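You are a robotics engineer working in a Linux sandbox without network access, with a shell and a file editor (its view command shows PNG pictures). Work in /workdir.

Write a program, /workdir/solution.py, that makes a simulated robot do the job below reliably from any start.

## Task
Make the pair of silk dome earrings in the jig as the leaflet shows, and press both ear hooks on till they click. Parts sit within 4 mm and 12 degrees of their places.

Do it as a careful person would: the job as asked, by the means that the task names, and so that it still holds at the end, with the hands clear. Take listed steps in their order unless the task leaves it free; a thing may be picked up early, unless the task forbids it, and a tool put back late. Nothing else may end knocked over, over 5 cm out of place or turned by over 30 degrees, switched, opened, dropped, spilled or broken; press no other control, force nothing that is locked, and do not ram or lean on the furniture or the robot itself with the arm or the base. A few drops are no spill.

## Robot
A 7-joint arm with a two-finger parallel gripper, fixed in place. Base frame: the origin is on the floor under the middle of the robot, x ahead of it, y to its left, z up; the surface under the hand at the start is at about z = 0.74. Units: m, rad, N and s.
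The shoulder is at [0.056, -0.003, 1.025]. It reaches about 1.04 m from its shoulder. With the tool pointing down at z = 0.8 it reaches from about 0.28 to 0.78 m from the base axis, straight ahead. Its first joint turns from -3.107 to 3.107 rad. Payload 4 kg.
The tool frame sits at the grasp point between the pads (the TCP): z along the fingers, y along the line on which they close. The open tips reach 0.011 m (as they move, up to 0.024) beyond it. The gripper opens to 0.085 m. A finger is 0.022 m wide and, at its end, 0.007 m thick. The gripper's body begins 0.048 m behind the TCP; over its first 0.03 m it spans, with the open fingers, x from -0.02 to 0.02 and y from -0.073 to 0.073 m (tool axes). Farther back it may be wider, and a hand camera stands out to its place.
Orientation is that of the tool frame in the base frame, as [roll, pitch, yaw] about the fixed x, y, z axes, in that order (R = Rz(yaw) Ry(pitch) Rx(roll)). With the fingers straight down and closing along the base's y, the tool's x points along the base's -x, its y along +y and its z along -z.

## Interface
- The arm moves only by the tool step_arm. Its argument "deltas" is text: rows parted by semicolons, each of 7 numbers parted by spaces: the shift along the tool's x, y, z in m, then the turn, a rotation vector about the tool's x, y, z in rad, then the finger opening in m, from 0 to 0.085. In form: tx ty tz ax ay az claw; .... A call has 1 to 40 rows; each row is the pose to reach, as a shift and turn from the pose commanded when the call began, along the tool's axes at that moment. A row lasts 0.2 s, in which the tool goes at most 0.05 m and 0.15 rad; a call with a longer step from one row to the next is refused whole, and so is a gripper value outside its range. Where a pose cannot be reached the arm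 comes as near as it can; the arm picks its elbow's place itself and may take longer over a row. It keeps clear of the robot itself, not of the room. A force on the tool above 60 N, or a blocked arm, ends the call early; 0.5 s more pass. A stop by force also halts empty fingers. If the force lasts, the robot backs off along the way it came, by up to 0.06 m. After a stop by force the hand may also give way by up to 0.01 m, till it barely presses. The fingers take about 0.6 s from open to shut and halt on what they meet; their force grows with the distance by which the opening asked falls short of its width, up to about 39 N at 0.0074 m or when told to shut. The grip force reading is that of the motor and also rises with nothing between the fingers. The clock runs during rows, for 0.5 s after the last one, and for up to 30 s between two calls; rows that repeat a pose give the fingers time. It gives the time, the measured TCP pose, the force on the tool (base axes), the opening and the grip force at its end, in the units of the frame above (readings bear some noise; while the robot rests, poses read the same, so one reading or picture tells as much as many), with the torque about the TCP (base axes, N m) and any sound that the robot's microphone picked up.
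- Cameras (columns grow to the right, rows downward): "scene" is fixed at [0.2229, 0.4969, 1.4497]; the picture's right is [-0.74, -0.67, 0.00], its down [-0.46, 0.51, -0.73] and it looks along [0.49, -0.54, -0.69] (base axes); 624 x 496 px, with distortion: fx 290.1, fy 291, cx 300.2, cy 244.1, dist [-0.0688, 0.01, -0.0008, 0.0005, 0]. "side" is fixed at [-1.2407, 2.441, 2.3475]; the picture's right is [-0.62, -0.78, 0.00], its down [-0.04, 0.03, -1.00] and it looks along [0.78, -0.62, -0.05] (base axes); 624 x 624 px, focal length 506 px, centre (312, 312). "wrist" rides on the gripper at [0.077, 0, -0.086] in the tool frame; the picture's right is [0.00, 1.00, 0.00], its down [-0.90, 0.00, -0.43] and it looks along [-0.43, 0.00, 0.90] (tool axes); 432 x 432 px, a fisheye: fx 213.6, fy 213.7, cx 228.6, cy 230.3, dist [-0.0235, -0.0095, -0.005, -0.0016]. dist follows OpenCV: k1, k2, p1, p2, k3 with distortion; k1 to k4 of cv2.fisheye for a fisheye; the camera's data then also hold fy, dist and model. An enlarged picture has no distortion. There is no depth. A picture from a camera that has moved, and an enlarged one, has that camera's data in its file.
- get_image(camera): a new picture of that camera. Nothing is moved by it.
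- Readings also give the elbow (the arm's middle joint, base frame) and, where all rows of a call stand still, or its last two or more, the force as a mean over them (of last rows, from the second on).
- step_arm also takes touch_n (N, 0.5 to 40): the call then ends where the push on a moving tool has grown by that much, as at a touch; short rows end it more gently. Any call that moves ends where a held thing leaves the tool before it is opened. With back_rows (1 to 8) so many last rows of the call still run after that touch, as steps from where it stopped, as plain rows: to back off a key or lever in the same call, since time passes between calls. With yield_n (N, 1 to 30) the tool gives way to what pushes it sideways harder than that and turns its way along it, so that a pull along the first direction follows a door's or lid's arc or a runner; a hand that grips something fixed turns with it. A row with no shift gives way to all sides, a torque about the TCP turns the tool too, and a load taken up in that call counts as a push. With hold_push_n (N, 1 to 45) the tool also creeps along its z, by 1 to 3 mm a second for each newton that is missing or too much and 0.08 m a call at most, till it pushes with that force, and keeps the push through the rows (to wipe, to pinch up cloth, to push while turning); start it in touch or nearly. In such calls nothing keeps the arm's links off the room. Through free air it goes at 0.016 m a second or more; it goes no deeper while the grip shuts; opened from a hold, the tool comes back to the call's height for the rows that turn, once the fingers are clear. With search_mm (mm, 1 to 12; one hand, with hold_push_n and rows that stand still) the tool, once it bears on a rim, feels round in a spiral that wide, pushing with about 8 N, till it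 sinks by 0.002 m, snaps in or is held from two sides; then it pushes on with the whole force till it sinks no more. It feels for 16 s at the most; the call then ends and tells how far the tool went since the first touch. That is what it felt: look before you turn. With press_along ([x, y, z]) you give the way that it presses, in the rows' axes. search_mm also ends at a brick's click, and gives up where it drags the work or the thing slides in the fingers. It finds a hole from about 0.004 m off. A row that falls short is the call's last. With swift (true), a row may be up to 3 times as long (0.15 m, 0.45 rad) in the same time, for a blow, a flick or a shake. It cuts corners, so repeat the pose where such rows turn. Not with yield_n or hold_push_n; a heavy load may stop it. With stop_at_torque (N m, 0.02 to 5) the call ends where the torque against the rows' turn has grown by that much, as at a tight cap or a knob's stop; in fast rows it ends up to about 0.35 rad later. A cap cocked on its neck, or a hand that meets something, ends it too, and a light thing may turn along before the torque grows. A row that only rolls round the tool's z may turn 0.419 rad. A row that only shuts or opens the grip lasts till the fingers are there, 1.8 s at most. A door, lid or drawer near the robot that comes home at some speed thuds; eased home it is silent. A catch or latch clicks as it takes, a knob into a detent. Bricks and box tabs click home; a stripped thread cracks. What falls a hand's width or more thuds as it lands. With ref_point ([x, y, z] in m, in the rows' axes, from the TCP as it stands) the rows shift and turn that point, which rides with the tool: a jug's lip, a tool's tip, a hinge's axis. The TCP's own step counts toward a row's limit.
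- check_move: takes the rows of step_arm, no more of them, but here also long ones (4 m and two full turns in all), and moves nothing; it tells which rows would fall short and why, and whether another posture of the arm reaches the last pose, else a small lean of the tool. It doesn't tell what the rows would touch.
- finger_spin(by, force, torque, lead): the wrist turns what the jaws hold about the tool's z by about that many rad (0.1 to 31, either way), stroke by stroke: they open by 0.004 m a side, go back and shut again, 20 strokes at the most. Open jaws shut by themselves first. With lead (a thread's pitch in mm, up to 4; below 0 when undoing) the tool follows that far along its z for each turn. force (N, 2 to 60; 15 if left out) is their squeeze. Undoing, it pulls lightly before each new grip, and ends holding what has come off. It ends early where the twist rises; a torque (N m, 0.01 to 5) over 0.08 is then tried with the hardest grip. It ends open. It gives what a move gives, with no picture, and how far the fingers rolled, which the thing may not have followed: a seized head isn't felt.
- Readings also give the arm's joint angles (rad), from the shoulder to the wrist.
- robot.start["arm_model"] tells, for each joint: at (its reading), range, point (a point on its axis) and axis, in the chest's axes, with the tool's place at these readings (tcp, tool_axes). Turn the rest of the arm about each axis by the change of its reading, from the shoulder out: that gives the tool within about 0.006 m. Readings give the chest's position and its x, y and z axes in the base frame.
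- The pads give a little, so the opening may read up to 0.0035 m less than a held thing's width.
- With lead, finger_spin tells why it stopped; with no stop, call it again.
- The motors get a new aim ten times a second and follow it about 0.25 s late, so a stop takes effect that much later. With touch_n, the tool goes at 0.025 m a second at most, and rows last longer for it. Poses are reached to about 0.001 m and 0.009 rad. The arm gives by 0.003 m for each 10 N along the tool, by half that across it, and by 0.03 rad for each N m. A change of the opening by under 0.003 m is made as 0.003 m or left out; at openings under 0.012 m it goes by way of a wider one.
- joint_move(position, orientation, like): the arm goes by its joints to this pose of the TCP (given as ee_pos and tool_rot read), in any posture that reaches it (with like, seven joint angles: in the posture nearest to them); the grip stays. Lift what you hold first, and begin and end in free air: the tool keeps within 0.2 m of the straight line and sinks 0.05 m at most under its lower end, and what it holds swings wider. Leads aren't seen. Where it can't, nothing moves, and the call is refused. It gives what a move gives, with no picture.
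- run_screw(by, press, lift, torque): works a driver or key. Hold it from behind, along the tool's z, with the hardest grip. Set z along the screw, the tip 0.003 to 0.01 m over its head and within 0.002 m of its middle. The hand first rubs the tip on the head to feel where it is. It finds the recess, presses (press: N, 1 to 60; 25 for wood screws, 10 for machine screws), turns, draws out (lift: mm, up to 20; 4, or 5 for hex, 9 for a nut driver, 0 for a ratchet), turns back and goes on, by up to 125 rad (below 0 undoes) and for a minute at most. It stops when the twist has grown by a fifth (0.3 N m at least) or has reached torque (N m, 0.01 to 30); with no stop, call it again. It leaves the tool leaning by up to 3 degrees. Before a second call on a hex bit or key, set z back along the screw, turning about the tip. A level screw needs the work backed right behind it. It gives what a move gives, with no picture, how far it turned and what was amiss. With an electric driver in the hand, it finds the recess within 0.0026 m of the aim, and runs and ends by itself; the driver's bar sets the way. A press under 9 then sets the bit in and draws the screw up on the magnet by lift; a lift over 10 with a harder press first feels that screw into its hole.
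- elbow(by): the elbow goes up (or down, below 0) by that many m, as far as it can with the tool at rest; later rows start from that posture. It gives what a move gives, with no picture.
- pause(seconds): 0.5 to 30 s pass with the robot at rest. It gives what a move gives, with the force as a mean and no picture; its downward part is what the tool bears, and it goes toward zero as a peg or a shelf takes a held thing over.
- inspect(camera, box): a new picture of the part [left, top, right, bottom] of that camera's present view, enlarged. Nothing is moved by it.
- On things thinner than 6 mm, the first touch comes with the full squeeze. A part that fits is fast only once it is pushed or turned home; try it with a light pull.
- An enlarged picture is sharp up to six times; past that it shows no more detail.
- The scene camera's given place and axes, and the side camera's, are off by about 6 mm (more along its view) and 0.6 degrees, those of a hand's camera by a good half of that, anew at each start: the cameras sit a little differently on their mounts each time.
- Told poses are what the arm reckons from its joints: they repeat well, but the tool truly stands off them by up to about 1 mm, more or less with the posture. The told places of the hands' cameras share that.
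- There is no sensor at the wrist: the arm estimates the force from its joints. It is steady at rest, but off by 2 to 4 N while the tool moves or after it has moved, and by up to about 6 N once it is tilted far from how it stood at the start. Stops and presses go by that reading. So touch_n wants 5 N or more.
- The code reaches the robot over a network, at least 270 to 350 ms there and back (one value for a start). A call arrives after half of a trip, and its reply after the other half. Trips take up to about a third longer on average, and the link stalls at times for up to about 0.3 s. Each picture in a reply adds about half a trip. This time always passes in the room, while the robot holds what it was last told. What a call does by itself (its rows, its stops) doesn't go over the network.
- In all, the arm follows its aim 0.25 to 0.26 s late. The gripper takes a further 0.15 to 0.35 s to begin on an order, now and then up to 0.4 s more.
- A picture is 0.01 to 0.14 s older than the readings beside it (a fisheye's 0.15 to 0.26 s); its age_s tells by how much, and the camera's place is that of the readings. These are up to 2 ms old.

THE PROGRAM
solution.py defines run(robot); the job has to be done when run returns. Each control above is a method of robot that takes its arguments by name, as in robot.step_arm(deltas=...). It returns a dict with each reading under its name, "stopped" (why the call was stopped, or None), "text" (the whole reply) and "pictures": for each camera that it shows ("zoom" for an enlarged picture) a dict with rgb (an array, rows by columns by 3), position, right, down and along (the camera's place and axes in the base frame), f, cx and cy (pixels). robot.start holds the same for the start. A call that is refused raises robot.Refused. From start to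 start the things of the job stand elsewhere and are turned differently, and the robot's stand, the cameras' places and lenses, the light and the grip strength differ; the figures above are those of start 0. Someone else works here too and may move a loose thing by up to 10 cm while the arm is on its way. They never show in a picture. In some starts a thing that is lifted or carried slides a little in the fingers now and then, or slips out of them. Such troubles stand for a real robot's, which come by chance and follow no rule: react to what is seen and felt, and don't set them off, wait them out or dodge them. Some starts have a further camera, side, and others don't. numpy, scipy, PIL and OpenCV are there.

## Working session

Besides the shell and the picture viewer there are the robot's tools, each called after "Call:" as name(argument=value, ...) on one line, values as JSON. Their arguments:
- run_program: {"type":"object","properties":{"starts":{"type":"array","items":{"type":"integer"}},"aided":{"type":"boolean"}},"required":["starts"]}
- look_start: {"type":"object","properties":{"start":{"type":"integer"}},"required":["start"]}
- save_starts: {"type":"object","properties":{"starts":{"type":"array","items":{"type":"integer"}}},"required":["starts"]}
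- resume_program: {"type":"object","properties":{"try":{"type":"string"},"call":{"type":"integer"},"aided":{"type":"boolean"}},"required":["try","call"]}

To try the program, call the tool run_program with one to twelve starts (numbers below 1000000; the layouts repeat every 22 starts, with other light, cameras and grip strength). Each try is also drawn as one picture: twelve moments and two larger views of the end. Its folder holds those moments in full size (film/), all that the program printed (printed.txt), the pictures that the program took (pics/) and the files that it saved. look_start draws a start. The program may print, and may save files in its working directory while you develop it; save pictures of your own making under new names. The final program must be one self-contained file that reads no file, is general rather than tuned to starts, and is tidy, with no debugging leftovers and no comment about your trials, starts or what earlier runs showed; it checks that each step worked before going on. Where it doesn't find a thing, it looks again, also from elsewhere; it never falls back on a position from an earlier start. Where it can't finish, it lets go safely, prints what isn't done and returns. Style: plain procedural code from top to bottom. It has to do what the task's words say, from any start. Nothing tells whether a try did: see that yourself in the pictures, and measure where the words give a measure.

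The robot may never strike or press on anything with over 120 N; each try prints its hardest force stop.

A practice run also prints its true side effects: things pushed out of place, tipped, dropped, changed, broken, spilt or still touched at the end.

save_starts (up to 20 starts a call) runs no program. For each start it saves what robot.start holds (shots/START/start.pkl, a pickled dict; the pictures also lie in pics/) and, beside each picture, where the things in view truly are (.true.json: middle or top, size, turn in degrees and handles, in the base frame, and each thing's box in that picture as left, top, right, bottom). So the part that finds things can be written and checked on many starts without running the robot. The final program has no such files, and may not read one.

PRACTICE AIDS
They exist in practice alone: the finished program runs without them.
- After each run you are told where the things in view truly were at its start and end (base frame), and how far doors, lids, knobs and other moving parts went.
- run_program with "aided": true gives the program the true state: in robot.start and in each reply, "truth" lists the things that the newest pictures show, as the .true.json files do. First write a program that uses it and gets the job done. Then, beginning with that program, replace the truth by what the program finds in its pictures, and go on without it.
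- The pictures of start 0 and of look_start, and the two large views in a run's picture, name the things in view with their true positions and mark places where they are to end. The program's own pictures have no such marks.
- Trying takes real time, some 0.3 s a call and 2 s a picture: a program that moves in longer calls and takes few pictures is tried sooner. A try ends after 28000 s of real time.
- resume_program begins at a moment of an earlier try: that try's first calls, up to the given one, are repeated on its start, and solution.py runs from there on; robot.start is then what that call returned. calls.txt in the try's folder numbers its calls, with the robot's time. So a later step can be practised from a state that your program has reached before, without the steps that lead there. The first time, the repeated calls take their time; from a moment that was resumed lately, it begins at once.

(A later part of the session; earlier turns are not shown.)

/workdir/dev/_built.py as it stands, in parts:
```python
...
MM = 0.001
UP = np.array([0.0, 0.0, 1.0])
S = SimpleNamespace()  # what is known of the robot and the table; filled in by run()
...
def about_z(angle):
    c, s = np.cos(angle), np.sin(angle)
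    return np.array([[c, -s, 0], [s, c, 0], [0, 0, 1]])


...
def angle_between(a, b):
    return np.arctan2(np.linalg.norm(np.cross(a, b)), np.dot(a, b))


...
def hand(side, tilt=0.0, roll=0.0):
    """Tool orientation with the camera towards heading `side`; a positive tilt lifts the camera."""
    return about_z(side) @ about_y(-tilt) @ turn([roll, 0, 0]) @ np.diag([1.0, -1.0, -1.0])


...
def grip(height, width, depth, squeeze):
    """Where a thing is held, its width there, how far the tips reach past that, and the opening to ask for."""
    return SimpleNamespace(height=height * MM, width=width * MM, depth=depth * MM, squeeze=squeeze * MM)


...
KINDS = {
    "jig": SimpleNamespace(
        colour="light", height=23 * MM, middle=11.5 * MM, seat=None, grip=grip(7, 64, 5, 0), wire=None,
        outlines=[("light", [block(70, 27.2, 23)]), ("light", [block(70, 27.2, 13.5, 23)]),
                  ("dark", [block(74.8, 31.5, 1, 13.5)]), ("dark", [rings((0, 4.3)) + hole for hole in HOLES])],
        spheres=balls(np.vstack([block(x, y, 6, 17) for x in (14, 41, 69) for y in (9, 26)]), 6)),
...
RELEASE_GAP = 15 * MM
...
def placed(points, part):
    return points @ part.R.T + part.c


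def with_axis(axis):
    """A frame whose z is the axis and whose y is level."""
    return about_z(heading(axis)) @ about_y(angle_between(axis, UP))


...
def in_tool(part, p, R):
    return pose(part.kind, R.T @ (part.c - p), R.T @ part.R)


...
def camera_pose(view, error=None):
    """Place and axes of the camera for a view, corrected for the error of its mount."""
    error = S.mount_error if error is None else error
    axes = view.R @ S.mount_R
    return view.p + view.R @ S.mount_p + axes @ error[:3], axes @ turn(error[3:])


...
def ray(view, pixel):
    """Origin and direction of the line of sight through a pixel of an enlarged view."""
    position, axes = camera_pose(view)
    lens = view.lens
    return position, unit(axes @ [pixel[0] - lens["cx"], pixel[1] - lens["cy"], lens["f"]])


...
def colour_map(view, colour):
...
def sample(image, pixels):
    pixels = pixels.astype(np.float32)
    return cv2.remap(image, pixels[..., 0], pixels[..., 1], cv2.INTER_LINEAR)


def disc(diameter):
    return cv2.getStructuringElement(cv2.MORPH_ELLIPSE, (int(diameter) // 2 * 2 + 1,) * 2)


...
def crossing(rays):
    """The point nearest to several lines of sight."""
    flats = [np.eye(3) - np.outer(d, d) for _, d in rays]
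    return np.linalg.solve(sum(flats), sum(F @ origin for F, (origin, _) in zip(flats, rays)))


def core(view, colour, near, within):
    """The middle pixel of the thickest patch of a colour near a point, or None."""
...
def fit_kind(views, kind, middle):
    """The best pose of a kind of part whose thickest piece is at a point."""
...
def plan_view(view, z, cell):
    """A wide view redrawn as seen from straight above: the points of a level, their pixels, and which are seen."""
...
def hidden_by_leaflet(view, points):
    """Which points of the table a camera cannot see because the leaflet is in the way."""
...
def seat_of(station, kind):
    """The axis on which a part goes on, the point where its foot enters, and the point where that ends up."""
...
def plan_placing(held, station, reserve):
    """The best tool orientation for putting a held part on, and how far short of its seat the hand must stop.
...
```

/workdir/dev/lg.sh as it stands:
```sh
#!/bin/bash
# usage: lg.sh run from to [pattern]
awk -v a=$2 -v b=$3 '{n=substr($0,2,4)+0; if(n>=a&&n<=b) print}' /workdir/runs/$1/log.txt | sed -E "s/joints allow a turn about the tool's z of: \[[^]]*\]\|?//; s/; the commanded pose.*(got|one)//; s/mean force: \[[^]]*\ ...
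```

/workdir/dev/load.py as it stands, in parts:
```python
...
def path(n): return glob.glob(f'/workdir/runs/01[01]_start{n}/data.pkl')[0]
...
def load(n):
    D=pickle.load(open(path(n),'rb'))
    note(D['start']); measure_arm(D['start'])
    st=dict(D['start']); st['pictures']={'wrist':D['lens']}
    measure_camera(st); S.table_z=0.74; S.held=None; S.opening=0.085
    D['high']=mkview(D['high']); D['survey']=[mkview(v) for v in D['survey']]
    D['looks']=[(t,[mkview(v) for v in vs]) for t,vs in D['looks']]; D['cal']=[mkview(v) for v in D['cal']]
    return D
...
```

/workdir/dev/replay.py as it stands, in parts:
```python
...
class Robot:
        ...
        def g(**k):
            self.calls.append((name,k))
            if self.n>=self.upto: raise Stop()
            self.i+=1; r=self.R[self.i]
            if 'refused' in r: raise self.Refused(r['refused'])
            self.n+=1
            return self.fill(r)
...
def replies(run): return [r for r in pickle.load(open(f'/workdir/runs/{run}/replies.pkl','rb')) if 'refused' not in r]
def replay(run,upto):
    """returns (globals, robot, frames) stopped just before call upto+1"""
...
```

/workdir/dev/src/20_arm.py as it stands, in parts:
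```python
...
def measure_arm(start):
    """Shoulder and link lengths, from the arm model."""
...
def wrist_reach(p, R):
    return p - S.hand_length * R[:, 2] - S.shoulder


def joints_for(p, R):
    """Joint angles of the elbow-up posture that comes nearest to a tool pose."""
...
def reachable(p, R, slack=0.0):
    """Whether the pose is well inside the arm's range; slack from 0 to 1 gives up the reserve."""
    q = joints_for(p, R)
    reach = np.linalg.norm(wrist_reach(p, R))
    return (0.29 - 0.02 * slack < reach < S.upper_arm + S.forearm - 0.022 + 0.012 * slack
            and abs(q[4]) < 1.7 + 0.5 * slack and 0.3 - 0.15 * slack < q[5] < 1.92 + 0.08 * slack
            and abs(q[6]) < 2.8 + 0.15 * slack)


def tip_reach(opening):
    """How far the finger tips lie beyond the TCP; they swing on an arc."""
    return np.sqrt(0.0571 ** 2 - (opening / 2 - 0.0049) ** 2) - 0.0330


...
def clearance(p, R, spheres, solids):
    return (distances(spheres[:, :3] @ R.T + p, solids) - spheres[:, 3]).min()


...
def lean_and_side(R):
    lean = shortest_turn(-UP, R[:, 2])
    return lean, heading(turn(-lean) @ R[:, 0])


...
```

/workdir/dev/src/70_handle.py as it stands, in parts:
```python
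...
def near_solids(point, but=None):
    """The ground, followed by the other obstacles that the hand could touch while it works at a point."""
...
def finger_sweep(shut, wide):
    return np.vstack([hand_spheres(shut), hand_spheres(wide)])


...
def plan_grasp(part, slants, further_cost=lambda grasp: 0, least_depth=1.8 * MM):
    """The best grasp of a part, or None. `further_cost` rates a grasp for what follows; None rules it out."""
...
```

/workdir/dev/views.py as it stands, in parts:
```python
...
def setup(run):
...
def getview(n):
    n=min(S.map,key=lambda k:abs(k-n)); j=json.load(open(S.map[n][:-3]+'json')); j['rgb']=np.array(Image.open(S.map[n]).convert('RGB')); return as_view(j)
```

```bash
cd /workdir; grep -n '!!' runs/017_start29/log.txt | cut -c1-150 | head -20; grep -n '!!\|INJECT' runs/017_start32/log.txt | cut -c1-150 | head -20
```

```text
29:[  63  119.9]   !! sight_seat: Setback the pin slipped out
40:[  89  158.8] !! review: Setback the pin is not in its place
74:[ 192  320.7]   !! find: Setback no pin is to be seen
84:[ 248  398.1]   !! find: Setback no pin is to be seen
94:[ 304  476.0]   !! find: Setback no pin is to be seen
104:[ 360  553.5]   !! find: Setback no pin is to be seen
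114:[ 416  632.0]   !! find: Setback no pin is to be seen
177:[ 514  818.7]   !! look_in_hand: Setback the dome slipped out
186:[ 536  855.8] !! review: Setback the dome is not in its place
218:[ 635 1013.5]   !! find: Setback no dome is to be seen
228:[ 691 1093.0]   !! find: Setback no dome is to be seen
238:[ 747 1172.2]   !! find: Setback no dome is to be seen
248:[ 803 1252.1]   !! find: Setback no dome is to be seen
258:[ 859 1331.3]   !! find: Setback no dome is to be seen
268:[ 915 1411.6]   !! find: Setback no dome is to be seen
278:[ 971 1491.5]   !! find: Setback no dome is to be seen
288:[1027 1571.7]   !! find: Setback no dome is to be seen
80:[ 142  275.8] INJECT drop dome (531.8,-93.5,840.0)
85:[ 150  291.5]   !! look_in_hand: Setback the dome slipped out
94:[ 172  329.5] !! review: Setback the dome is not in its place
107:[ 198  377.5]   !! take_hold: Setback the fingers did not close on the dome
159:[ 291  555.0]   !! measure_grip: Setback the dome is not seen in the fingers
173:[ 318  606.9]   !! measure_grip: Setback the dome is not seen in the fingers
187:[ 345  659.0]   !! measure_grip: Setback the dome is not seen in the fingers
201:[ 372  714.2]   !! measure_grip: Setback the dome is not seen in the fingers
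215:[ 399  768.6]   !! measure_grip: Setback the dome is not seen in the fingers
229:[ 426  822.3]   !! measure_grip: Setback the dome is not seen in the fingers
243:[ 453  876.7]   !! measure_grip: Setback the dome is not seen in the fingers
257:[ 480  931.3]   !! measure_grip: Setback the dome is not seen in the fingers
271:[ 507  986.1]   !! measure_grip: Setback the dome is not seen in the fingers
285:[ 534 1040.0]   !! measure_grip: Setback the dome is not seen in the fingers
299:[ 561 1094.4]   !! measure_grip: Setback the dome is not seen in the fingers
313:[ 588 1148.5]   !! measure_grip: Setback the dome is not seen in the fingers
347:[ 649 1256.7] INJECT drop bead (468.3,-112.4,859.8)
350:[ 653 1265.4]   !! sight_seat: Setback the bead slipped out
359:[ 675 1302.4] !! review: Setback the bead is not in its place
```

```bash
cd /workdir; cat > /tmp/t26.py <<'E'
import sys; sys.path.insert(0,'dev')
from replay import *
G,rb,fr=replay('017_start26',142)
globals().update({k:v for k,v in G.items() if not k.startswith('__')})
part=fr['fetch']['part']; st=fr['fetch']['station']
print(part.c, S.jig.c, S.shoulder,S.hand_length)
def pc(g):
    plan=plan_placing(g.held,st,True)
    print('grasp', G['_fmt'](g), plan and G['_fmt'](plan))
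    return None
plan_grasp(part,(45,50,57,65),pc)
axis,entry,seat=seat_of(st,'pin')
w=KINDS['pin'].grip.width; sph=finger_sweep(w,w+RELEASE_GAP); sol=near_solids(seat)
for slant in (45,50,57):
  base=with_axis(part.R[:,2]); 
  R=base@hand(np.pi,np.radians(slant))
  if R[2,2]>0 or abs(R[2,1])>.3: R=base@hand(0,np.radians(slant))
  p=placed(0.026*UP,part)-R@[0,0,tip_reach(w)-0.004]; held=in_tool(part,p,R)
  for spin in np.radians(np.arange(0,360,30)):
    R2=with_axis(axis)@about_z(spin)@held.R.T; p2=seat-R2@held.c
    print(slant,round(np.degrees(lean_and_side(R2)[1])), np.round(joints_for(p2,R2),2), round(np.linalg.norm(wrist_reach(p2,R2)),3), reachable(p2,R2), reachable(p2+.09*axis,R2), [round(1000*clearance(p2+s*axis,R2,sph,sol),1) for s in (0,.003,.006)])
E
python /tmp/t26.py
```

```text
[ 0.396 -0.148  0.745] [0.399 0.036 0.739] [0.06  0.    1.025] 0.3095032633107444
grasp grasp p(401.0,-119.0,767.2) lean27 side80 held(-16.1,0.0,33.2) slant65 cost0.95 None
grasp grasp p(401.3,-117.4,766.8) lean35 side80 held(-12.8,0.0,35.6) slant57 cost1.43 None
45 135 [-0.32  0.96  0.    1.55 -0.32  1.37  2.87] 0.531 False False [np.float64(4.4), np.float64(7.4), np.float64(10.4)]
45 165 [-0.11  1.02  0.    1.4  -0.1   1.51  3.04] 0.567 False False [np.float64(4.4), np.float64(7.4), np.float64(10.4)]
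45 -165 [ 0.1   1.02  0.    1.4   0.12  1.5  -3.03] 0.566 False False [np.float64(4.4), np.float64(7.4), np.float64(10.4)]
45 -135 [ 0.31  0.96  0.    1.56  0.34  1.36 -2.87] 0.528 False False [np.float64(4.4), np.float64(7.4), np.float64(10.4)]
45 -105 [ 0.51  0.87  0.    1.83  0.6   1.12 -2.8 ] 0.455 False True [np.float64(4.4), np.float64(7.4), np.float64(10.4)]
45 -75 [ 0.67  0.8   0.    2.17  1.02  0.87 -2.94] 0.355 False True [np.float64(4.4), np.float64(7.4), np.float64(10.4)]
45 -45 [0.75 0.81 0.   2.55 1.82 0.82 2.84] 0.236 False False [np.float64(4.4), np.float64(7.4), np.float64(10.4)]
45 -15 [0.46 1.21 0.   2.95 2.66 1.66 2.55] 0.127 False False [np.float64(4.4), np.float64(7.4), np.float64(10.4)]
45 15 [-0.52  1.16  0.    2.93 -2.62  1.56 -2.53] 0.132 False False [np.float64(4.4), np.float64(7.4), np.float64(10.4)]
45 45 [-0.77  0.8   0.    2.53 -1.76  0.8  -2.88] 0.244 False False [np.float64(4.4), np.float64(7.4), np.float64(10.4)]
45 75 [-0.69  0.8   0.    2.15 -0.99  0.88  2.92] 0.362 False True [np.float64(4.4), np.float64(7.4), np.float64(10.4)]
45 105 [-0.52  0.88  0.    1.81 -0.58  1.14  2.8 ] 0.461 True True [np.float64(4.4), np.float64(7.4), np.float64(10.4)]
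50 135 [-0.34  1.03  0.    1.47 -0.34  1.47  2.88] 0.55 False False [np.float64(4.0), np.float64(7.0), np.float64(10.0)]
50 165 [-0.11  1.09  0.    1.31 -0.11  1.61  3.05] 0.588 False False [np.float64(4.0), np.float64(7.0), np.float64(10.0)]
50 -165 [ 0.11  1.09  0.    1.31  0.12  1.61 -3.04] 0.586 False False [np.float64(4.0), np.float64(7.0), np.float64(10.0)]
50 -135 [ 0.33  1.03  0.    1.49  0.35  1.45 -2.88] 0.546 False False [np.float64(4.0), np.float64(7.0), np.float64(10.0)]
50 -105 [ 0.54  0.94  0.    1.78  0.61  1.2  -2.83] 0.47 False True [np.float64(4.0), np.float64(7.0), np.float64(10.0)]
50 -75 [ 0.72  0.86  0.    2.14  1.02  0.94 -2.99] 0.364 False True [np.float64(4.0), np.float64(7.0), np.float64(10.0)]
50 -45 [0.83 0.89 0.   2.55 1.78 0.9  2.76] 0.238 False False [np.float64(4.0), np.float64(7.0), np.float64(10.0)]
50 -15 [0.57 1.51 0.   3.   2.48 1.97 2.24] 0.118 False False [np.float64(4.0), np.float64(7.0), np.float64(10.0)]
50 15 [-0.64  1.42  0.    2.97 -2.47  1.82 -2.26] 0.124 False False [np.float64(4.0), np.float64(7.0), np.float64(10.0)]
50 45 [-0.85  0.88  0.    2.52 -1.72  0.88 -2.8 ] 0.246 False False [np.float64(4.0), np.float64(7.0), np.float64(10.0)]
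50 75 [-0.73  0.86  0.    2.12 -0.99  0.95  2.97] 0.372 False True [np.float64(4.0), np.float64(7.0), np.float64(10.0)]
50 105 [-0.55  0.94  0.    1.76 -0.59  1.22  2.82] 0.476 False True [np.float64(4.0), np.float64(7.0), np.float64(10.0)]
57 135 [-0.35  1.12  0.    1.36 -0.35  1.6   2.89] 0.574 False False [np.float64(3.6), np.float64(6.6), np.float64(9.6)]
57 165 [-0.12  1.19  0.    1.18 -0.11  1.76  3.04] 0.614 False False [np.float64(3.6), np.float64(6.6), np.float64(9.6)]
57 -165 [ 0.11  1.19  0.    1.18  0.13  1.76 -3.03] 0.613 False False [np.float64(3.6), np.float64(6.6), np.float64(9.6)]
57 -135 [ 0.35  1.12  0.    1.38  0.37  1.59 -2.88] 0.571 False False [np.float64(3.6), np.float64(6.6), np.float64(9.6)]
57 -105 [ 0.57  1.02  0.    1.7   0.63  1.32 -2.86] 0.491 False True [np.float64(3.6), np.float64(6.6), np.float64(9.6)]
57 -75 [ 0.78  0.95  0.    2.09  1.01  1.05 -3.05] 0.38 False False [np.float64(3.6), np.float64(6.6), np.float64(9.6)]
57 -45 [0.93 1.02 0.   2.52 1.69 0.99 2.67] 0.247 False False [np.float64(3.6), np.float64(6.6), np.float64(9.6)]
57 -15 [0.75 1.79 0.   2.99 2.19 2.08 1.84] 0.119 False False [np.float64(3.6), np.float64(6.6), np.float64(9.6)]
57 15 [-0.82  1.68  0.    2.96 -2.23  1.93 -1.92] 0.126 False False [np.float64(3.6), np.float64(6.6), np.float64(9.6)]
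57 45 [-0.95  1.    0.    2.49 -1.64  0.98 -2.72] 0.256 False False [np.float64(3.6), np.float64(6.6), np.float64(9.6)]
57 75 [-0.79  0.95  0.    2.07 -0.97  1.06  3.02] 0.388 False False [np.float64(3.6), np.float64(6.6), np.float64(9.6)]
57 105 [-0.58  1.03  0.    1.68 -0.61  1.34  2.85] 0.497 False True [np.float64(3.6), np.float64(6.6), np.float64(9.6)]
```

```bash
cd /workdir; python - <<'E'
import pickle,numpy as np,glob
st=pickle.load(open('runs/017_start26/replies.pkl','rb'))[0]
print(st['arm_model']['range'])
import sys; sys.path.insert(0,'dev')
from load import *
# how does the real q7 compare with the model near the limit?
rows=[]
for f in sorted(glob.glob('runs/01[37]_start*/replies.pkl')):
    R=pickle.load(open(f,'rb')); measure_arm(R[0])
    for r in R:
        if 'joint angles' in r and 'ee_pos' in r:
            q=np.array(r['joint angles']); m=joints_for(np.array(r['ee_pos']),Rotation.from_euler('xyz',r['tool_rot']).as_matrix())
            if abs(m[6])>2.78 : rows.append(np.r_[q,m])
rows=np.array(rows); print(len(rows)); o=np.argsort(-abs(rows[:,13]))
print(np.round(rows[o[:400:16]],2))
print(np.abs(rows[:,6]).max())
E
```

```text
[[-3.05433, 3.05433], [-2.19911, 2.19911], [-3.05433, 3.05433], [0.03491, 2.53073], [-3.05433, 3.05433], [-2.04204, 2.04204], [-3.05433, 3.05433]]
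90
[[ 2.18 -0.76  1.36  1.51  0.75  1.76  2.41 -0.05  0.21  0.    1.48 -0.01  1.45 -3.1 ]
 [ 1.2   1.24  0.65  1.64  0.29  1.1  -2.38  0.8   1.13  0.    1.63  0.8   1.37 -2.84]
 [-0.03  0.76 -0.65  1.95  0.7   0.68  2.15  0.41  0.64  0.    1.97 -0.01  0.54  2.81]
 [-0.34  1.29 -0.86  0.93  0.34  1.81  2.38 -0.05  1.14  0.    0.95 -0.27  1.8   2.8 ]
 [ 0.94  1.08  0.92  1.44 -0.22  1.5  -2.22  0.47  0.91  0.    1.41  0.34  1.54 -2.79]
 [-0.36  1.26 -1.02  1.23  0.38  1.61  2.17  0.06  1.01  0.    1.25 -0.34  1.6   2.78]]
2.88
```

```bash
cd /workdir; sed -i 's/abs(q\[6\]) < 2.8 + 0.15 \* slack/abs(q[6]) < 2.9 + 0.15 * slack/' dev/src/20_arm.py; cat > /tmp/feas.py <<'E'
import sys; sys.path.insert(0,'dev')
from load import *
for run in ('017_start26','017_start29','017_start32','017_start22'):
  st=pickle.load(open(f'runs/{run}/replies.pkl','rb'))[0]; measure_arm(st); print(S.shoulder, S.upper_arm,S.forearm,S.hand_length)
for kind,z in (('pin',.74+.012+.026),('spacer',.74+.012+.065),('hook',.74+.012+.062)):
  for slant in (45,50,57,65):
    out=''
    for r in np.arange(.32,.75,.02):
        n=0
        for side in np.radians(np.arange(0,360,15)):
            R=hand(side,np.radians(slant)); p=np.array([r,0,z])-0.019*R[:,2]
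            n+=reachable(p,R) and reachable(p+.09*UP,R)
        out+=f'{n:3d}'
    print(kind,slant,out)
E
python /tmp/feas.py
```

```text
[0.06 0.   1.02] 0.42083742704279525 0.3143288246406937 0.3095032633107444
[ 0.06 -0.    1.02] 0.4207030544219996 0.31445680148471905 0.3095003231016084
[ 0.06 -0.    1.02] 0.4207406564619112 0.31445985435346113 0.30950201937951877
[ 0.06 -0.    1.02] 0.42073015104696265 0.3144237586442857 0.30950001615508843
pin 45   0  0  4  8  8 10 10 12 14 14 12 14 12 12 12 10 10 10  8  8  8  6
pin 50   0  0  4  6  8  8 10 12 10 12 12 10 10 12 10 10 10 10  8  8  8  6
pin 57   0  0  0  4  6  8  8 10  8  8  8 10  8  8  8  8  8  8  8  8  6  6
pin 65   0  0  0  2  6  6  6  6  6  6  6  6  6  8  8  6  6  6  6  4  4  4
spacer 45   6  6 10 10 10 12 14 14 14 14 14 12 12 12 10 10 10 10  8  8 10  8
spacer 50   0  4  8  8 10 10 12 12 12 10 10 12 12 10 10 10 10  8  8  8  8  6
spacer 57   0  0  4  8  8  8 10  8  8 10 10  8  8 10 10 10  8  8  8  8  6  6
spacer 65   0  0  2  6  6  6  6  8  6  6  6  8  8  8  6  6  6  6  6  8  6  6
hook 45   4  6  8 10 10 12 14 14 14 14 14 12 12 12 10 10 10 10  8  8 10  8
hook 50   0  4  6  8 10 10 12 12 12 12 10 12 12 10 10 10 10  8  8  8  8  6
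hook 57   0  0  4  8  8  8 10  8  8 10 10  8  8  8 10 10  8  8  8  8  6  6
hook 65   0  0  2  6  8  6  6  8  6  6  6  8  8  8  6  6  6  6  6  7  6  6
```

```bash
cd /workdir; W=230 dev/lg.sh 017_start29 55 250 | head -50; W=230 dev/lg.sh 017_start29 416 440; W=230 dev/lg.sh 017_start29 505 640
```

```text
55 measure_grip() -> None (0.5,-0.4,43.7) slant-0.1 m0.73 w7.6 room pin(599.8,-210.1,750.9) tilt0.6 ax173 x-40 err(-0.5,-0.1,-0.1) Ttilt1 Tyaw-90.0 
59 INJECT drop pin (625.1,-153.5,881.1)
61 put_on(st0[0])
63 !! sight_seat: Setback the pin slipped out
63 back_off()
65 survey()
77 => survey -> None blue(779.5,-87.0,758.6) teal(760.0,123.0,758.6) gold(755.5,-279.0,758.6) blue(746.5,-64.5,758.6) gold(754.0,-126.0,758.6) gold(815.5,-136.5,758.6) gold(670.0,75.0,758.6) teal(707.5,-169.5,758.6) gold(599.5,72.
77 review(st0[0])
81 seen_on_pin([2], st0[0], pin) -> None  
81 locate_jig()
85 find_hole([2], (631.5,-131.1,772.7)) -> (631.5,-131.0,772.8)  
85 find_hole([2], (635.5,-51.2,772.6)) -> (635.4,-51.2,772.5)  
85 => locate_jig -> None jig(633.6,-91.2,749.6) tilt0.3 ax118 x87 m0.60 err(0.5,-0.1,-0.9) Ttilt0 Tyaw87.0 
89 seen_on_pin([2], st0[0], pin) -> None  
89 !! review: Setback the pin is not in its place
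89 back_off()
91 survey()
103 => survey -> None blue(779.5,-87.0,758.6) teal(761.5,123.0,758.6) gold(755.5,-279.0,758.6) blue(746.5,-64.5,758.6) gold(754.0,-126.0,758.6) gold(815.5,-135.0,758.6) gold(670.0,76.5,758.6) teal(707.5,-169.5,758.6) gold(599.5,73
103 fetch(pin, st0[0])
107 look_at -> pin(600.5,59.9,750.4) tilt0.2 ax171 x-166 m0.96 err(0.4,-0.0,-0.6) Ttilt0 Tyaw-90.0 table 0.7394 clutter 5 
107 plan_grasp -> grasp p(600.4,60.0,793.5) lean0 side6 held(-0.0,-0.0,43.1) slant0 cost0.04  
112 * step_arm {'touch_n': 7} (600.1,60.3,800.5) F [0.9, 0.8, 0.4] w17.1 
113 * step_arm {'touch_n': 7} (600.6,60.6,794.0) F [0.6, 0.9, 0.9] w17.1 
114 => take_hold -> None (-0.6,0.0,43.7) slant-0.1 m0.00 w8.1 room pin(600.2,60.6,750.4) tilt0.2 ax-150 x-166 err(0.1,-0.4,-0.6) Ttilt1 Tyaw-90.0 
115 measure_grip() -> None (0.1,-0.7,43.7) slant-0.1 m0.73 w8.1 room pin(600.5,61.0,750.4) tilt0.4 ax-144 x-166 err(0.3,-0.1,-0.6) Ttilt1 Tyaw-90.0 
118 put_on(st0[0])
122 find_hole([2], (631.6,-131.0,772.8)) -> (631.4,-131.3,772.3)  
124 look_in_hand() -> 0.0002 (0.1,-0.5,43.9) slant-0.1 m0.81 w8.1 room pin(630.8,-131.2,784.8) tilt0.3 ax1 x178 err(0.0,-0.2,-1.2) Ttilt1 Tyaw-107.0 
127 * step_arm {'touch_n': 12} (631.9,-131.5,806.0) F [0.8, 2.9, 3.6] w8.1 
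129 review(st0[0])
133 seen_on_pin([2], st0[0], pin) -> pin(631.1,-131.6,762.3) tilt0.3 ax149 x118 m0.95 err(-0.1,-0.5,-0.7) Ttilt0 Tyaw-107.0  
133 => review -> None pin(631.1,-131.6,762.3) tilt0.3 ax149 x118 m0.95 err(-0.1,-0.5,-0.7) Ttilt0 Tyaw-107.0 rise 1.0 
133 fetch(pin, st1[0])
137 look_at -> spacer(667.4,76.0,750.8) tilt0.0 ax0 x0 m0.86 err(0.4,0.0,-0.2) Ttilt0 Tyaw-126.0 table 0.7398 clutter 1 
141 look_at -> hook(755.5,-120.6,756.6) tilt89.7 ax-110 x-20 m0.93 err(-0.1,-0.7,-0.8) Ttilt90 Tyaw-19.0 table 0.7394 clutter 1 
145 look_at -> spacer(753.7,-279.3,751.0) tilt0.0 ax0 x0 m0.86 err(0.7,-0.3,0.0) Ttilt0 Tyaw37.0 table 0.7400 clutter 0 
149 look_at -> hook(818.0,-141.2,739.9) tilt1.1 ax150 x-128 m0.80 err(-0.1,-0.3,0.4) Ttilt0 Tyaw-135.0 table 0.7399 clutter 0 
149 survey(False)
162 => survey -> None spacer(667.4,76.0,750.8) hook(755.5,-120.6,756.6) spacer(753.7,-279.3,751.0) hook(818.0,-141.2,739.9) blue(779.5,-87.0,758.9) teal(760.0,124.5,758.9) blue(746.5,-64.5,758.9) teal(707.5,-169.5,758.9) 
162 survey(True)
192 => survey -> None spacer(667.4,76.0,750.8) hook(755.5,-120.6,756.6) spacer(753.7,-279.3,751.0) hook(818.0,-141.2,739.9) blue(779.5,-87.0,758.9) teal(761.5,124.5,758.9) blue(746.5,-64.5,758.9) teal(707.5,-169.5,758.9) cpu1.4
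192 !! find: Setback no pin is to be seen
192 back_off()
194 survey()
206 => survey -> None spacer(667.4,76.0,750.8) hook(755.5,-120.6,756.6) spacer(753.7,-279.3,751.0) hook(818.0,-141.2,739.9) blue(779.5,-87.0,758.9) teal(760.0,123.0,758.9) blue(746.5,-64.5,758.9) teal(707.5,-169.5,758.9) 
206 fetch(pin, st1[0])
206 survey(False)
218 => survey -> None spacer(667.4,76.0,750.8) hook(755.5,-120.6,756.6) spacer(753.7,-279.3,751.0) hook(818.0,-141.2,739.9) blue(779.5,-87.0,758.9) teal(760.0,123.0,758.9) blue(746.5,-64.5,758.9) teal(707.5,-169.5,758.9) 
218 survey(True)
248 => survey -> None spacer(667.4,76.0,750.8) hook(755.5,-120.6,756.6) spacer(753.7,-279.3,751.0) hook(818.0,-141.2,739.9) blue(779.5,-87.0,758.9) teal(761.5,123.0,758.9) blue(746.5,-64.5,758.9) teal(707.5,-169.5,758.9) cpu1.5
416 => survey -> None spacer(667.4,76.0,750.8) hook(755.5,-120.6,756.6) spacer(753.7,-279.3,751.0) hook(818.0,-141.2,739.9) blue(779.5,-87.0,758.9) teal(760.0,123.0,758.9) blue(746.5,-64.5,758.9) teal(707.5,-169.5,758.9) cpu1.8
416 !! find: Setback no pin is to be seen
416 back_off()
418 survey()
430 => survey -> None spacer(667.4,76.0,750.8) hook(755.5,-120.6,756.6) spacer(753.7,-279.3,751.0) hook(818.0,-141.2,739.9) blue(779.5,-87.0,758.9) teal(760.0,123.0,758.9) blue(746.5,-64.5,758.9) gold(589.0,-190.5,758.9) teal(709.
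430 fetch(pin, st1[0])
434 look_at -> pin(611.4,-192.1,755.0) tilt91.7 ax169 x-65 m0.81 err(0.1,-0.8,-0.9) Ttilt92 Tyaw-101.0 table 0.7388 clutter 8 
434 plan_grasp -> None  
434 plan_grasp -> None  
434 plan_grasp -> None  
434 nudge(pin(611.4,-192.1,755.0) tilt91.7 ax169 x-65 m0.81 err(0.1,-0.8,-0.9) Ttilt92 Tyaw-101.0)
437 * step_arm {'touch_n': 5} (586.0,-184.7,783.1) F [-0.5, -0.6, 3.9] w0.0 
506 INJECT drop dome (645.0,-121.9,839.8)
508 put_on(st0[1])
512 measure_pin(st0[1], [2]) -> True pin(631.5,-130.9,762.2) tilt1.6 ax166 x118 m0.95 err(-0.4,-0.7,-0.8) Ttilt2 Tyaw-108.0 
514 !! look_in_hand: Setback the dome slipped out
514 back_off()
516 survey()
528 => survey -> None spacer(667.4,76.0,750.8) hook(755.5,-120.6,756.6) spacer(753.7,-279.3,751.0) hook(818.0,-141.2,739.9) blue(779.5,-87.0,759.1) teal(760.0,123.0,759.1) blue(746.5,-64.5,759.1) teal(661.0,-144.0,759.1) teal(659.
528 review(st0[1])
532 seen_on_pin([2], st0[1], dome) -> None  
532 seen_on_pin([2], st0[1], pin) -> pin(631.5,-131.1,762.4) tilt1.6 ax164 x118 m0.76 err(-0.4,-0.8,-0.6) Ttilt2 Tyaw-108.0  
536 seen_on_pin([2], st0[1], dome) -> None  cpu1.1
536 seen_on_pin([2], st0[1], pin) -> pin(631.7,-130.9,762.7) tilt1.6 ax173 x118 m0.79 err(-0.2,-0.8,-0.3) Ttilt2 Tyaw-108.0  
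536 !! review: Setback the dome is not in its place
536 back_off()
538 survey()
550 => survey -> None spacer(667.4,76.0,750.8) hook(755.5,-120.6,756.6) spacer(753.7,-279.3,751.0) hook(818.0,-141.2,739.9) blue(779.5,-87.0,759.1) teal(760.0,123.0,759.1) blue(746.5,-64.5,759.1) teal(661.0,-144.0,759.1) teal(659.
550 fetch(dome, st0[1])
554 look_at -> None table 0.7401 clutter 0 
562 look_at -> None table 0.7401 clutter 0 
566 look_at -> dome(759.3,122.9,751.1) tilt0.3 ax42 x-179 m0.94 err(0.3,-0.0,0.3) Ttilt0 Tyaw91.0 table 0.7400 clutter 0 
566 plan_grasp -> grasp p(755.4,123.2,775.1) lean0 side-3 held(4.0,0.0,24.0) slant0 cost0.21  
571 * step_arm {'touch_n': 7} (755.2,122.9,781.9) F [0.8, -0.6, 0.7] w44.8 
572 * step_arm {'touch_n': 7} (755.5,122.9,774.9) F [1.3, -0.4, 1.1] w44.8 
573 => take_hold -> None (3.8,0.0,24.0) slant0.0 m0.00 w30.8 room dome(759.2,122.6,751.1) tilt0.3 ax49 x-179 err(0.2,-0.4,-0.7) Ttilt1 Tyaw91.0 
574 measure_grip() -> None (4.1,-0.1,24.0) slant0.3 m0.81 w30.8 room dome(759.1,122.4,751.4) tilt0.4 ax25 x-179 err(0.2,-0.5,-0.5) Ttilt1 Tyaw91.0 
577 put_on(st0[1])
581 measure_pin(st0[1], [2]) -> True pin(631.6,-130.9,762.7) tilt1.6 ax167 x118 m0.79 err(-0.3,-0.7,-0.3) Ttilt2 Tyaw-108.0 
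583 look_in_hand() -> 0.0001 (4.1,-0.0,24.0) slant0.4 m0.82 w30.8 room dome(629.4,-130.0,839.7) tilt1.8 ax179 x173 err(0.1,0.0,-0.2) Ttilt3 Tyaw83.0 
586 * step_arm {'touch_n': 7} (626.4,-129.9,805.5) F [0.4, -0.4, 1.9] w30.8 stopped in row 20: TOUCH
588 review(st0[1])
592 seen_on_pin([2], st0[1], dome) -> dome(630.1,-131.5,783.6) tilt7.5 ax-178 x167 m0.83 err(-0.2,-0.5,-0.4) Ttilt8 Tyaw83.0  
592 => review -> None dome(630.1,-131.5,783.6) tilt7.5 ax-178 x167 m0.83 err(-0.2,-0.5,-0.4) Ttilt8 Tyaw83.0 rise 7.9 
592 fetch(dome, st1[1])
592 survey(False)
605 => survey -> None spacer(667.4,76.0,750.8) hook(755.5,-120.6,756.6) spacer(753.7,-279.3,751.0) hook(818.0,-141.2,739.9) blue(779.5,-87.0,759.0) blue(746.5,-64.5,759.0) 
605 survey(True)
635 => survey -> None spacer(667.4,76.0,750.8) hook(755.5,-120.6,756.6) spacer(753.7,-279.3,751.0) hook(818.0,-141.2,739.9) blue(779.5,-87.0,759.0) blue(746.5,-64.5,759.0) gold(602.5,-220.5,759.0) cpu2.4
635 !! find: Setback no dome is to be seen
635 back_off()
637 survey()
```

```bash
cd /workdir; cat dev/pic.py; python dev/pic.py 017_start29 4 400 150-162 550-563
```

```text
"""pic.py run cols size call... (a-b = all picture calls in the range) -> /tmp/a.png"""
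import sys; sys.path.insert(0,'/workdir/dev')
from replay import picmap
from PIL import Image, ImageDraw
cols,size=int(sys.argv[2]),int(sys.argv[3]); run=sys.argv[1]; ims=[]
for a in sys.argv[4:]:
    if '_' in a: run=a; continue
    m=picmap(run); lo,hi=(a.split('-')*2)[:2] if '-' not in a else a.split('-')
    for n in m:
        if int(lo)<=n<=int(hi):
            im=Image.open(m[n]).convert('RGB').resize((size,size),Image.LANCZOS); ImageDraw.Draw(im).text((2,2),f'{run[4:]}:{n}',fill=(255,0,255)); ims.append(im)
W=Image.new('RGB',(cols*size,-(-len(ims)//cols)*size))
for i,im in enumerate(ims): W.paste(im,(i%cols*size,i//cols*size))
W.save('/tmp/a.png')
```

View /tmp/a.png

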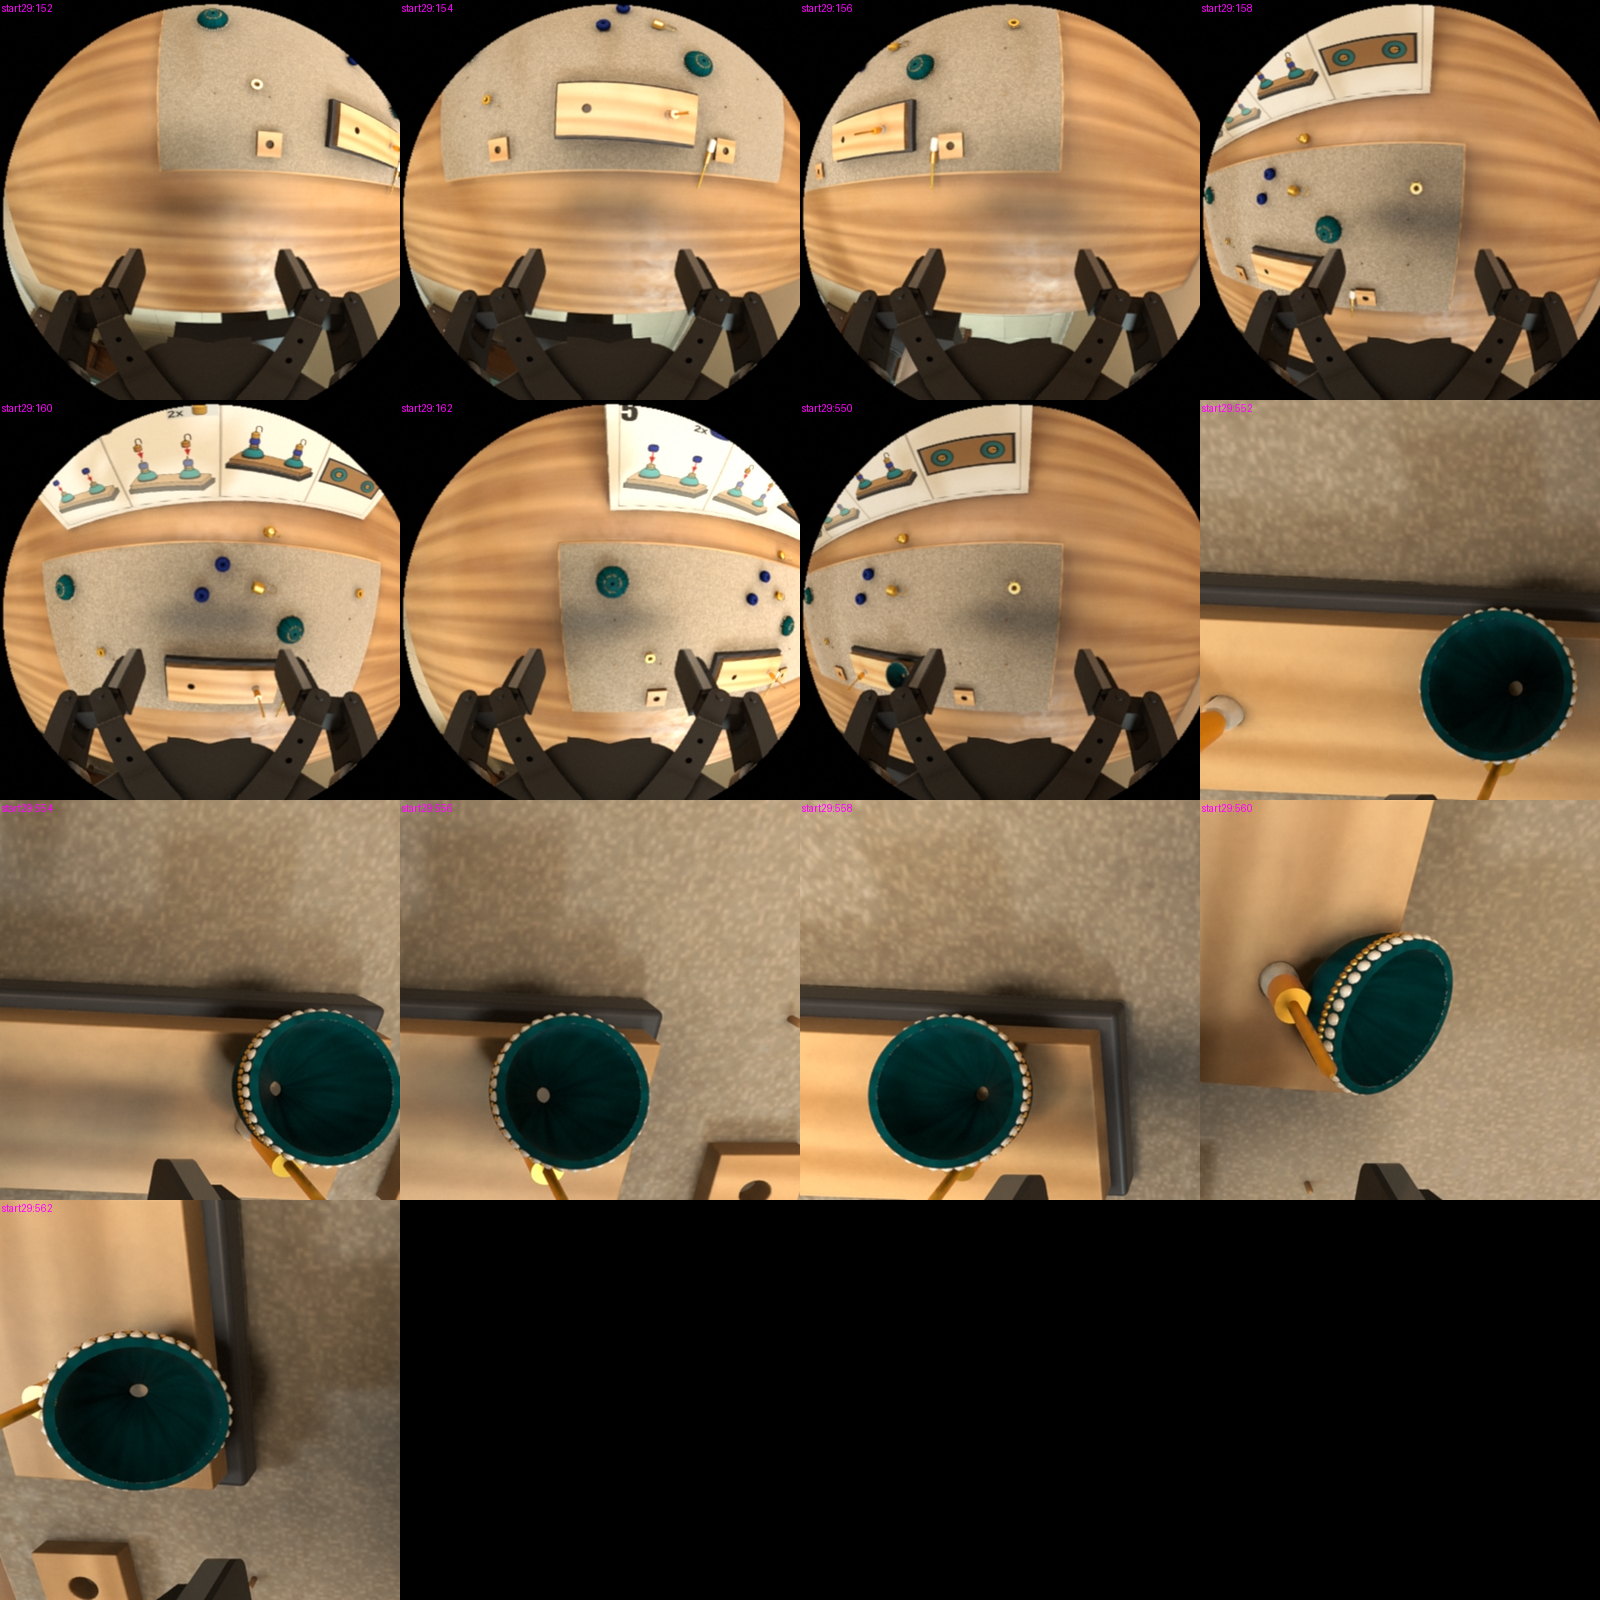

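```bash
cd /workdir; cat dev/load.py | head -60; cat > /tmp/t29.py <<'E'
import sys; sys.path.insert(0,'dev')
from views import *
setup('017_start29'); S.table_z=.74
for a,b,near in ((552,554,(.661,-.144,.759)),(556,558,(.659,-.165,.759)),(560,562,(.659,-.165,.759))):
    vs=[getview(a),getview(b)]
    near=np.array(near)
    cores=[core(v,'teal',near,0.025) for v in vs]; print(cores)
    cores=[core(v,'teal',near,0.05) for v in vs]
    mid=crossing([ray(v,c) for v,c in zip(vs,cores)]); print(mid)
    p=fit_kind(vs,'dome',mid); print(p.c,np.degrees(angle_between(p.R[:,2],UP)),p.match)
E
python /tmp/t29.py; grep -n "survey ->" runs/017_start29/log.txt | sed -n '18,19p' | cut -c1-600
```

```text
import pickle, glob, sys, os
_src=''.join(open(f).read() for f in sorted(glob.glob('/workdir/dev/src/*.py')))
exec(compile(_src,'/workdir/dev/_built.py','exec'),globals())
open('/workdir/dev/_built.py','w').write(_src)
from PIL import Image
S.clicks=0
def path(n): return glob.glob(f'/workdir/runs/01[01]_start{n}/data.pkl')[0]
def mkview(d): return SimpleNamespace(lens=d['lens'],rgb=d['lens']['rgb'].astype(np.float32),p=d['p'],R=d['R'],width=d['width'],maps={})
def load(n):
    D=pickle.load(open(path(n),'rb'))
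    note(D['start']); measure_arm(D['start'])
    st=dict(D['start']); st['pictures']={'wrist':D['lens']}
    measure_camera(st); S.table_z=0.74; S.held=None; S.opening=0.085
    D['high']=mkview(D['high']); D['survey']=[mkview(v) for v in D['survey']]
    D['looks']=[(t,[mkview(v) for v in vs]) for t,vs in D['looks']]; D['cal']=[mkview(v) for v in D['cal']]
    return D
def sheet(ims,cols,size,out):
    rows=(len(ims)+cols-1)//cols
    W=np.zeros((rows*size,cols*size,3),np.uint8)
    for i,im in enumerate(ims):
        im=np.clip(im,0,255).astype(np.uint8)
        if im.ndim==2: im=np.dstack([im]*3)
        s=size/max(im.shape[:2]); im=cv2.resize(im,None,fx=s,fy=s,interpolation=cv2.INTER_AREA if s<1 else cv2.INTER_CUBIC)[:size,:size]
        W[i//cols*size:i//cols*size+im.shape[0],i%cols*size:i%cols*size+im.shape[1]]=im
    Image.fromarray(W).save(out)
np.set_printoptions(precision=2,suppress=True,linewidth=170)
def setcast(D):
    S.cast=(0,0); b=np.array([t for t in D['truth'] if t['name']=='earring board'][0]['centre'])
    g=np.stack(np.meshgrid(np.linspace(-.1,.1,20),np.linspace(-.24,.24,40),[0]),-1).reshape(-1,3)+b
    r,gn=tints(sample(D['high'].rgb,project(D['high'],g)[None]))
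    S.cast=(float(np.median(r)),float(np.median(gn)))
def draw(view,part,shape=None,crop=None,size=300):
    shape=shape or KINDS[part.kind]
    c=project(view,part.c+part.R[:,2]*shape.height*0.45)[0]; h=(crop or (0.1 if part.kind=='jig' else 0) or max(shape.height*0.62,0.024 if part.kind=='dome' else 0.013))*pixels_per_metre(view,part.c)
    s=size/(2*h); M=np.array([[s,0,size/2-s*c[0]],[0,s,size/2-s*c[1]]])
    im=cv2.warpAffine(view.rgb,M,(size,size),flags=cv2.INTER_CUBIC).clip(0,255).astype(np.uint8)
    pts=np.vstack([outline(view,pc,part)[0] for _,pc in shape.outlines])
    if shape.wire is not None: pts=np.vstack([pts,shape.wire])
    for u in project(view,placed(pts,part)):
        u=M@np.r_[u,1]; cv2.circle(im,(int(u[0]*16),int(u[1]*16)),18,(255,0,255),-1,cv2.LINE_AA,4)
    cv2.putText(im,f"{part.kind} {getattr(part,'match',0):.2f} {np.degrees(angle_between(part.R[:,2],UP)):.0f}",(3,14),0,0.5,(255,255,255),1,cv2.LINE_AA)
    return im
def colour_of(name): return 'teal' if 'dome' in name else 'blue' if 'bead' in name else 'gold'
[None, array([350.697, 310.893])]
[ 0.653 -0.133  0.793]
[ 0.654 -0.134  0.794] 151.58614189895906 0.7280287854382462
[None, None]
117:[ 430  651.5] => survey -> None spacer(667.4,76.0,750.8) hook(755.5,-120.6,756.6) spacer(753.7,-279.3,751.0) hook(818.0,-141.2,739.9) blue(779.5,-87.0,758.9) teal(760.0,123.0,758.9) blue(746.5,-64.5,758.9) gold(589.0,-190.5,758.9) teal(709.0,-169.5,758.9) 
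180:[ 528  839.1] => survey -> None spacer(667.4,76.0,750.8) hook(755.5,-120.6,756.6) spacer(753.7,-279.3,751.0) hook(818.0,-141.2,739.9) blue(779.5,-87.0,759.1) teal(760.0,123.0,759.1) blue(746.5,-64.5,759.1) teal(661.0,-144.0,759.1) teal(659.5,-106.5,759.1) Traceback (most recent call last):
  File "/tmp/t29.py", line 9, in <module>
    mid=crossing([ray(v,c) for v,c in zip(vs,cores)]); print(mid)
                  ~~~^^^^^
  File "/workdir/dev/_built.py", line 451, in ray
    return position, unit(axes @ [pixel[0] - lens["cx"], pixel[1] - lens["cy"], lens["f"]])
                                  ~~~~~^^^
TypeError: 'NoneType' object is not subscriptable
```

```bash
cd /workdir; cat > /tmp/t29b.py <<'E'
import sys; sys.path.insert(0,'dev')
from views import *
from replay import replies
import re
def strengths(view,colour='gold',size=3*MM):
    cell, eye = 1.5 * MM, camera_pose(view)[0]
    points, pixels, seen = plan_view(view, S.table_z + 0.019, cell)
    seen &= ~hidden_by_leaflet(view, points) & (np.linalg.norm(points - eye, axis=2) < 0.36)
    seen &= sample(view.rgb[..., 1] + view.rgb[..., 2], pixels) > 20
    s = cv2.GaussianBlur(sample(colour_map(view, colour), pixels) * seen, (0, 0), size / cell)
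    pk=(s == cv2.dilate(s, disc(6 * size / cell))) & (s > 0.15)
    return [(tuple(np.round(1000*p[:2]).astype(int).tolist()),round(float(v),2)) for p,v in zip(points[pk],s[pk])]
setup('017_start29')
for n in (152,154,156,158,160,162): print(n,strengths(getview(n)))
for k in range(22,34):
    run=f'017_start{k}'; setup(run)
    calls=sorted(S.map)[1:7]
    al=[x for n in calls for x in strengths(getview(n))]
    print(k,[sum(lo<v<=hi for _,v in al) for lo,hi in ((.15,.2),(.2,.25),(.25,.3),(.3,.45),(.45,2))])
E
python /tmp/t29b.py
```

```text
152 [((489, 219), 0.16), ((490, 306), 0.2), ((490, 318), 0.2), ((496, 370), 0.18), ((498, 345), 0.19), ((501, 322), 0.2), ((511, 216), 0.21), ((511, 243), 0.2), ((511, 352), 0.19), ((514, 268), 0.2), ((514, 294), 0.22), ((522, 319), 0.22), ((526, 378), 0.21), ((529, 394), 0.21), ((540, 361), 0.18), ((544, 321), 0.2), ((546, -150), 0.15), ((549, 375), 0.18), ((558, 400), 0.21), ((571, 295), 0.19), ((576, 393), 0.2), ((577, 220), 0.17), ((579, 256), 0.18), ((582, 370), 0.2), ((585, 297), 0.2), ((585, 345), 0.19), ((595, 316), 0.2), ((615, -161), 0.21), ((619, -117), 0.22), ((619, 235), 0.15), ((619, 256), 0.15), ((621, 390), 0.21), ((628, 316), 0.19), ((631, -161), 0.4), ((634, 256), 0.15), ((636, -30), 0.19), ((637, -63), 0.37), ((639, -137), 0.26), ((645, -83), 0.23), ((654, -32), 0.19), ((663, 322), 0.19), ((669, 73), 0.48), ((670, 345), 0.18), ((672, 277), 0.17), ((675, 307), 0.18), ((687, 268), 0.16), ((690, 285), 0.17), ((714, 271), 0.19), ((718, 208), 0.16), ((724, 244), 0.16)]
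154 [((490, 178), 0.2), ((513, 123), 0.24), ((513, 190), 0.2), ((538, 97), 0.22), ((538, 150), 0.2), ((544, 129), 0.21), ((550, 115), 0.21), ((562, -179), 0.34), ((571, 190), 0.2), ((591, -183), 0.3), ((601, 61), 0.2), ((610, -212), 0.21), ((619, 195), 0.19), ((633, -144), 0.37), ((667, 73), 0.84), ((748, -125), 0.54)]
156 [((498, -60), 0.17), ((501, -33), 0.18), ((519, -470), 0.16), ((522, -528), 0.18), ((525, -459), 0.16), ((528, -485), 0.15), ((547, -41), 0.17), ((549, -68), 0.16), ((562, -522), 0.16), ((562, -185), 0.41), ((564, -51), 0.17), ((589, -191), 0.43), ((603, -557), 0.17), ((615, -128), 0.16), ((621, -71), 0.21), ((622, -57), 0.22), ((624, -489), 0.15), ((625, -27), 0.2), ((633, -143), 0.16), ((634, -108), 0.84), ((637, -36), 0.33), ((639, -74), 0.36), ((648, -536), 0.15), ((655, -117), 0.15), ((657, -489), 0.17), ((694, -473), 0.15), ((709, -156), 0.15), ((712, -390), 0.16), ((714, -416), 0.16), ((720, -165), 0.16), ((753, -279), 0.8)]
158 [((715, -474), 0.16), ((721, -533), 0.15), ((727, -512), 0.17), ((729, -414), 0.15), ((730, -474), 0.16), ((732, -495), 0.16), ((754, -129), 0.92), ((756, -278), 0.53), ((765, -524), 0.16), ((766, -560), 0.15), ((798, -561), 0.16), ((802, -485), 0.16), ((817, -149), 0.89), ((825, -81), 0.16), ((828, 6), 0.18), ((834, -21), 0.18), ((852, -524), 0.18), ((867, -504), 0.18), ((874, -476), 0.16), ((877, -443), 0.15), ((910, -443), 0.16), ((918, -369), 0.18)]
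160 [((702, 196), 0.17), ((729, -356), 0.16), ((730, 184), 0.21), ((750, 136), 0.2), ((754, -276), 0.8), ((754, -126), 0.86), ((763, 102), 0.18), ((763, 190), 0.21), ((768, 139), 0.21), ((799, 210), 0.22), ((811, -258), 0.16), ((816, -135), 0.69), ((819, -302), 0.16), ((843, 153), 0.17), ((847, 189), 0.19)]
162 [((700, -152), 0.27), ((703, 378), 0.16), ((708, 352), 0.16), ((718, -155), 0.23), ((735, 286), 0.21), ((738, 405), 0.2), ((739, 321), 0.2), ((754, -125), 0.89), ((763, 252), 0.19), ((763, 328), 0.22), ((768, 391), 0.21), ((780, 390), 0.21), ((805, 262), 0.2), ((808, 309), 0.21), ((813, 364), 0.2), ((816, 400), 0.21), ((817, -123), 0.88), ((822, -59), 0.2), ((825, 300), 0.22), ((829, 387), 0.2), ((832, 402), 0.21), ((856, 238), 0.18), ((858, 271), 0.19), ((858, 318), 0.21), ((861, 340), 0.18), ((864, 373), 0.15), ((910, 192), 0.15), ((910, 255), 0.18), ((913, 274), 0.19), ((916, 303), 0.19), ((949, 247), 0.16), ((952, 208), 0.19)]
22 [60, 23, 3, 1, 18]
23 [47, 17, 3, 0, 15]
24 [65, 24, 1, 2, 14]
25 [148, 29, 2, 1, 14]
26 [68, 15, 1, 3, 12]
27 [51, 16, 2, 0, 17]
28 [95, 21, 0, 4, 14]
29 [95, 38, 2, 3, 12]
30 [45, 4, 2, 1, 11]
31 [69, 31, 3, 1, 11]
32 [68, 21, 8, 0, 16]
33 [39, 21, 4, 0, 17]
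```

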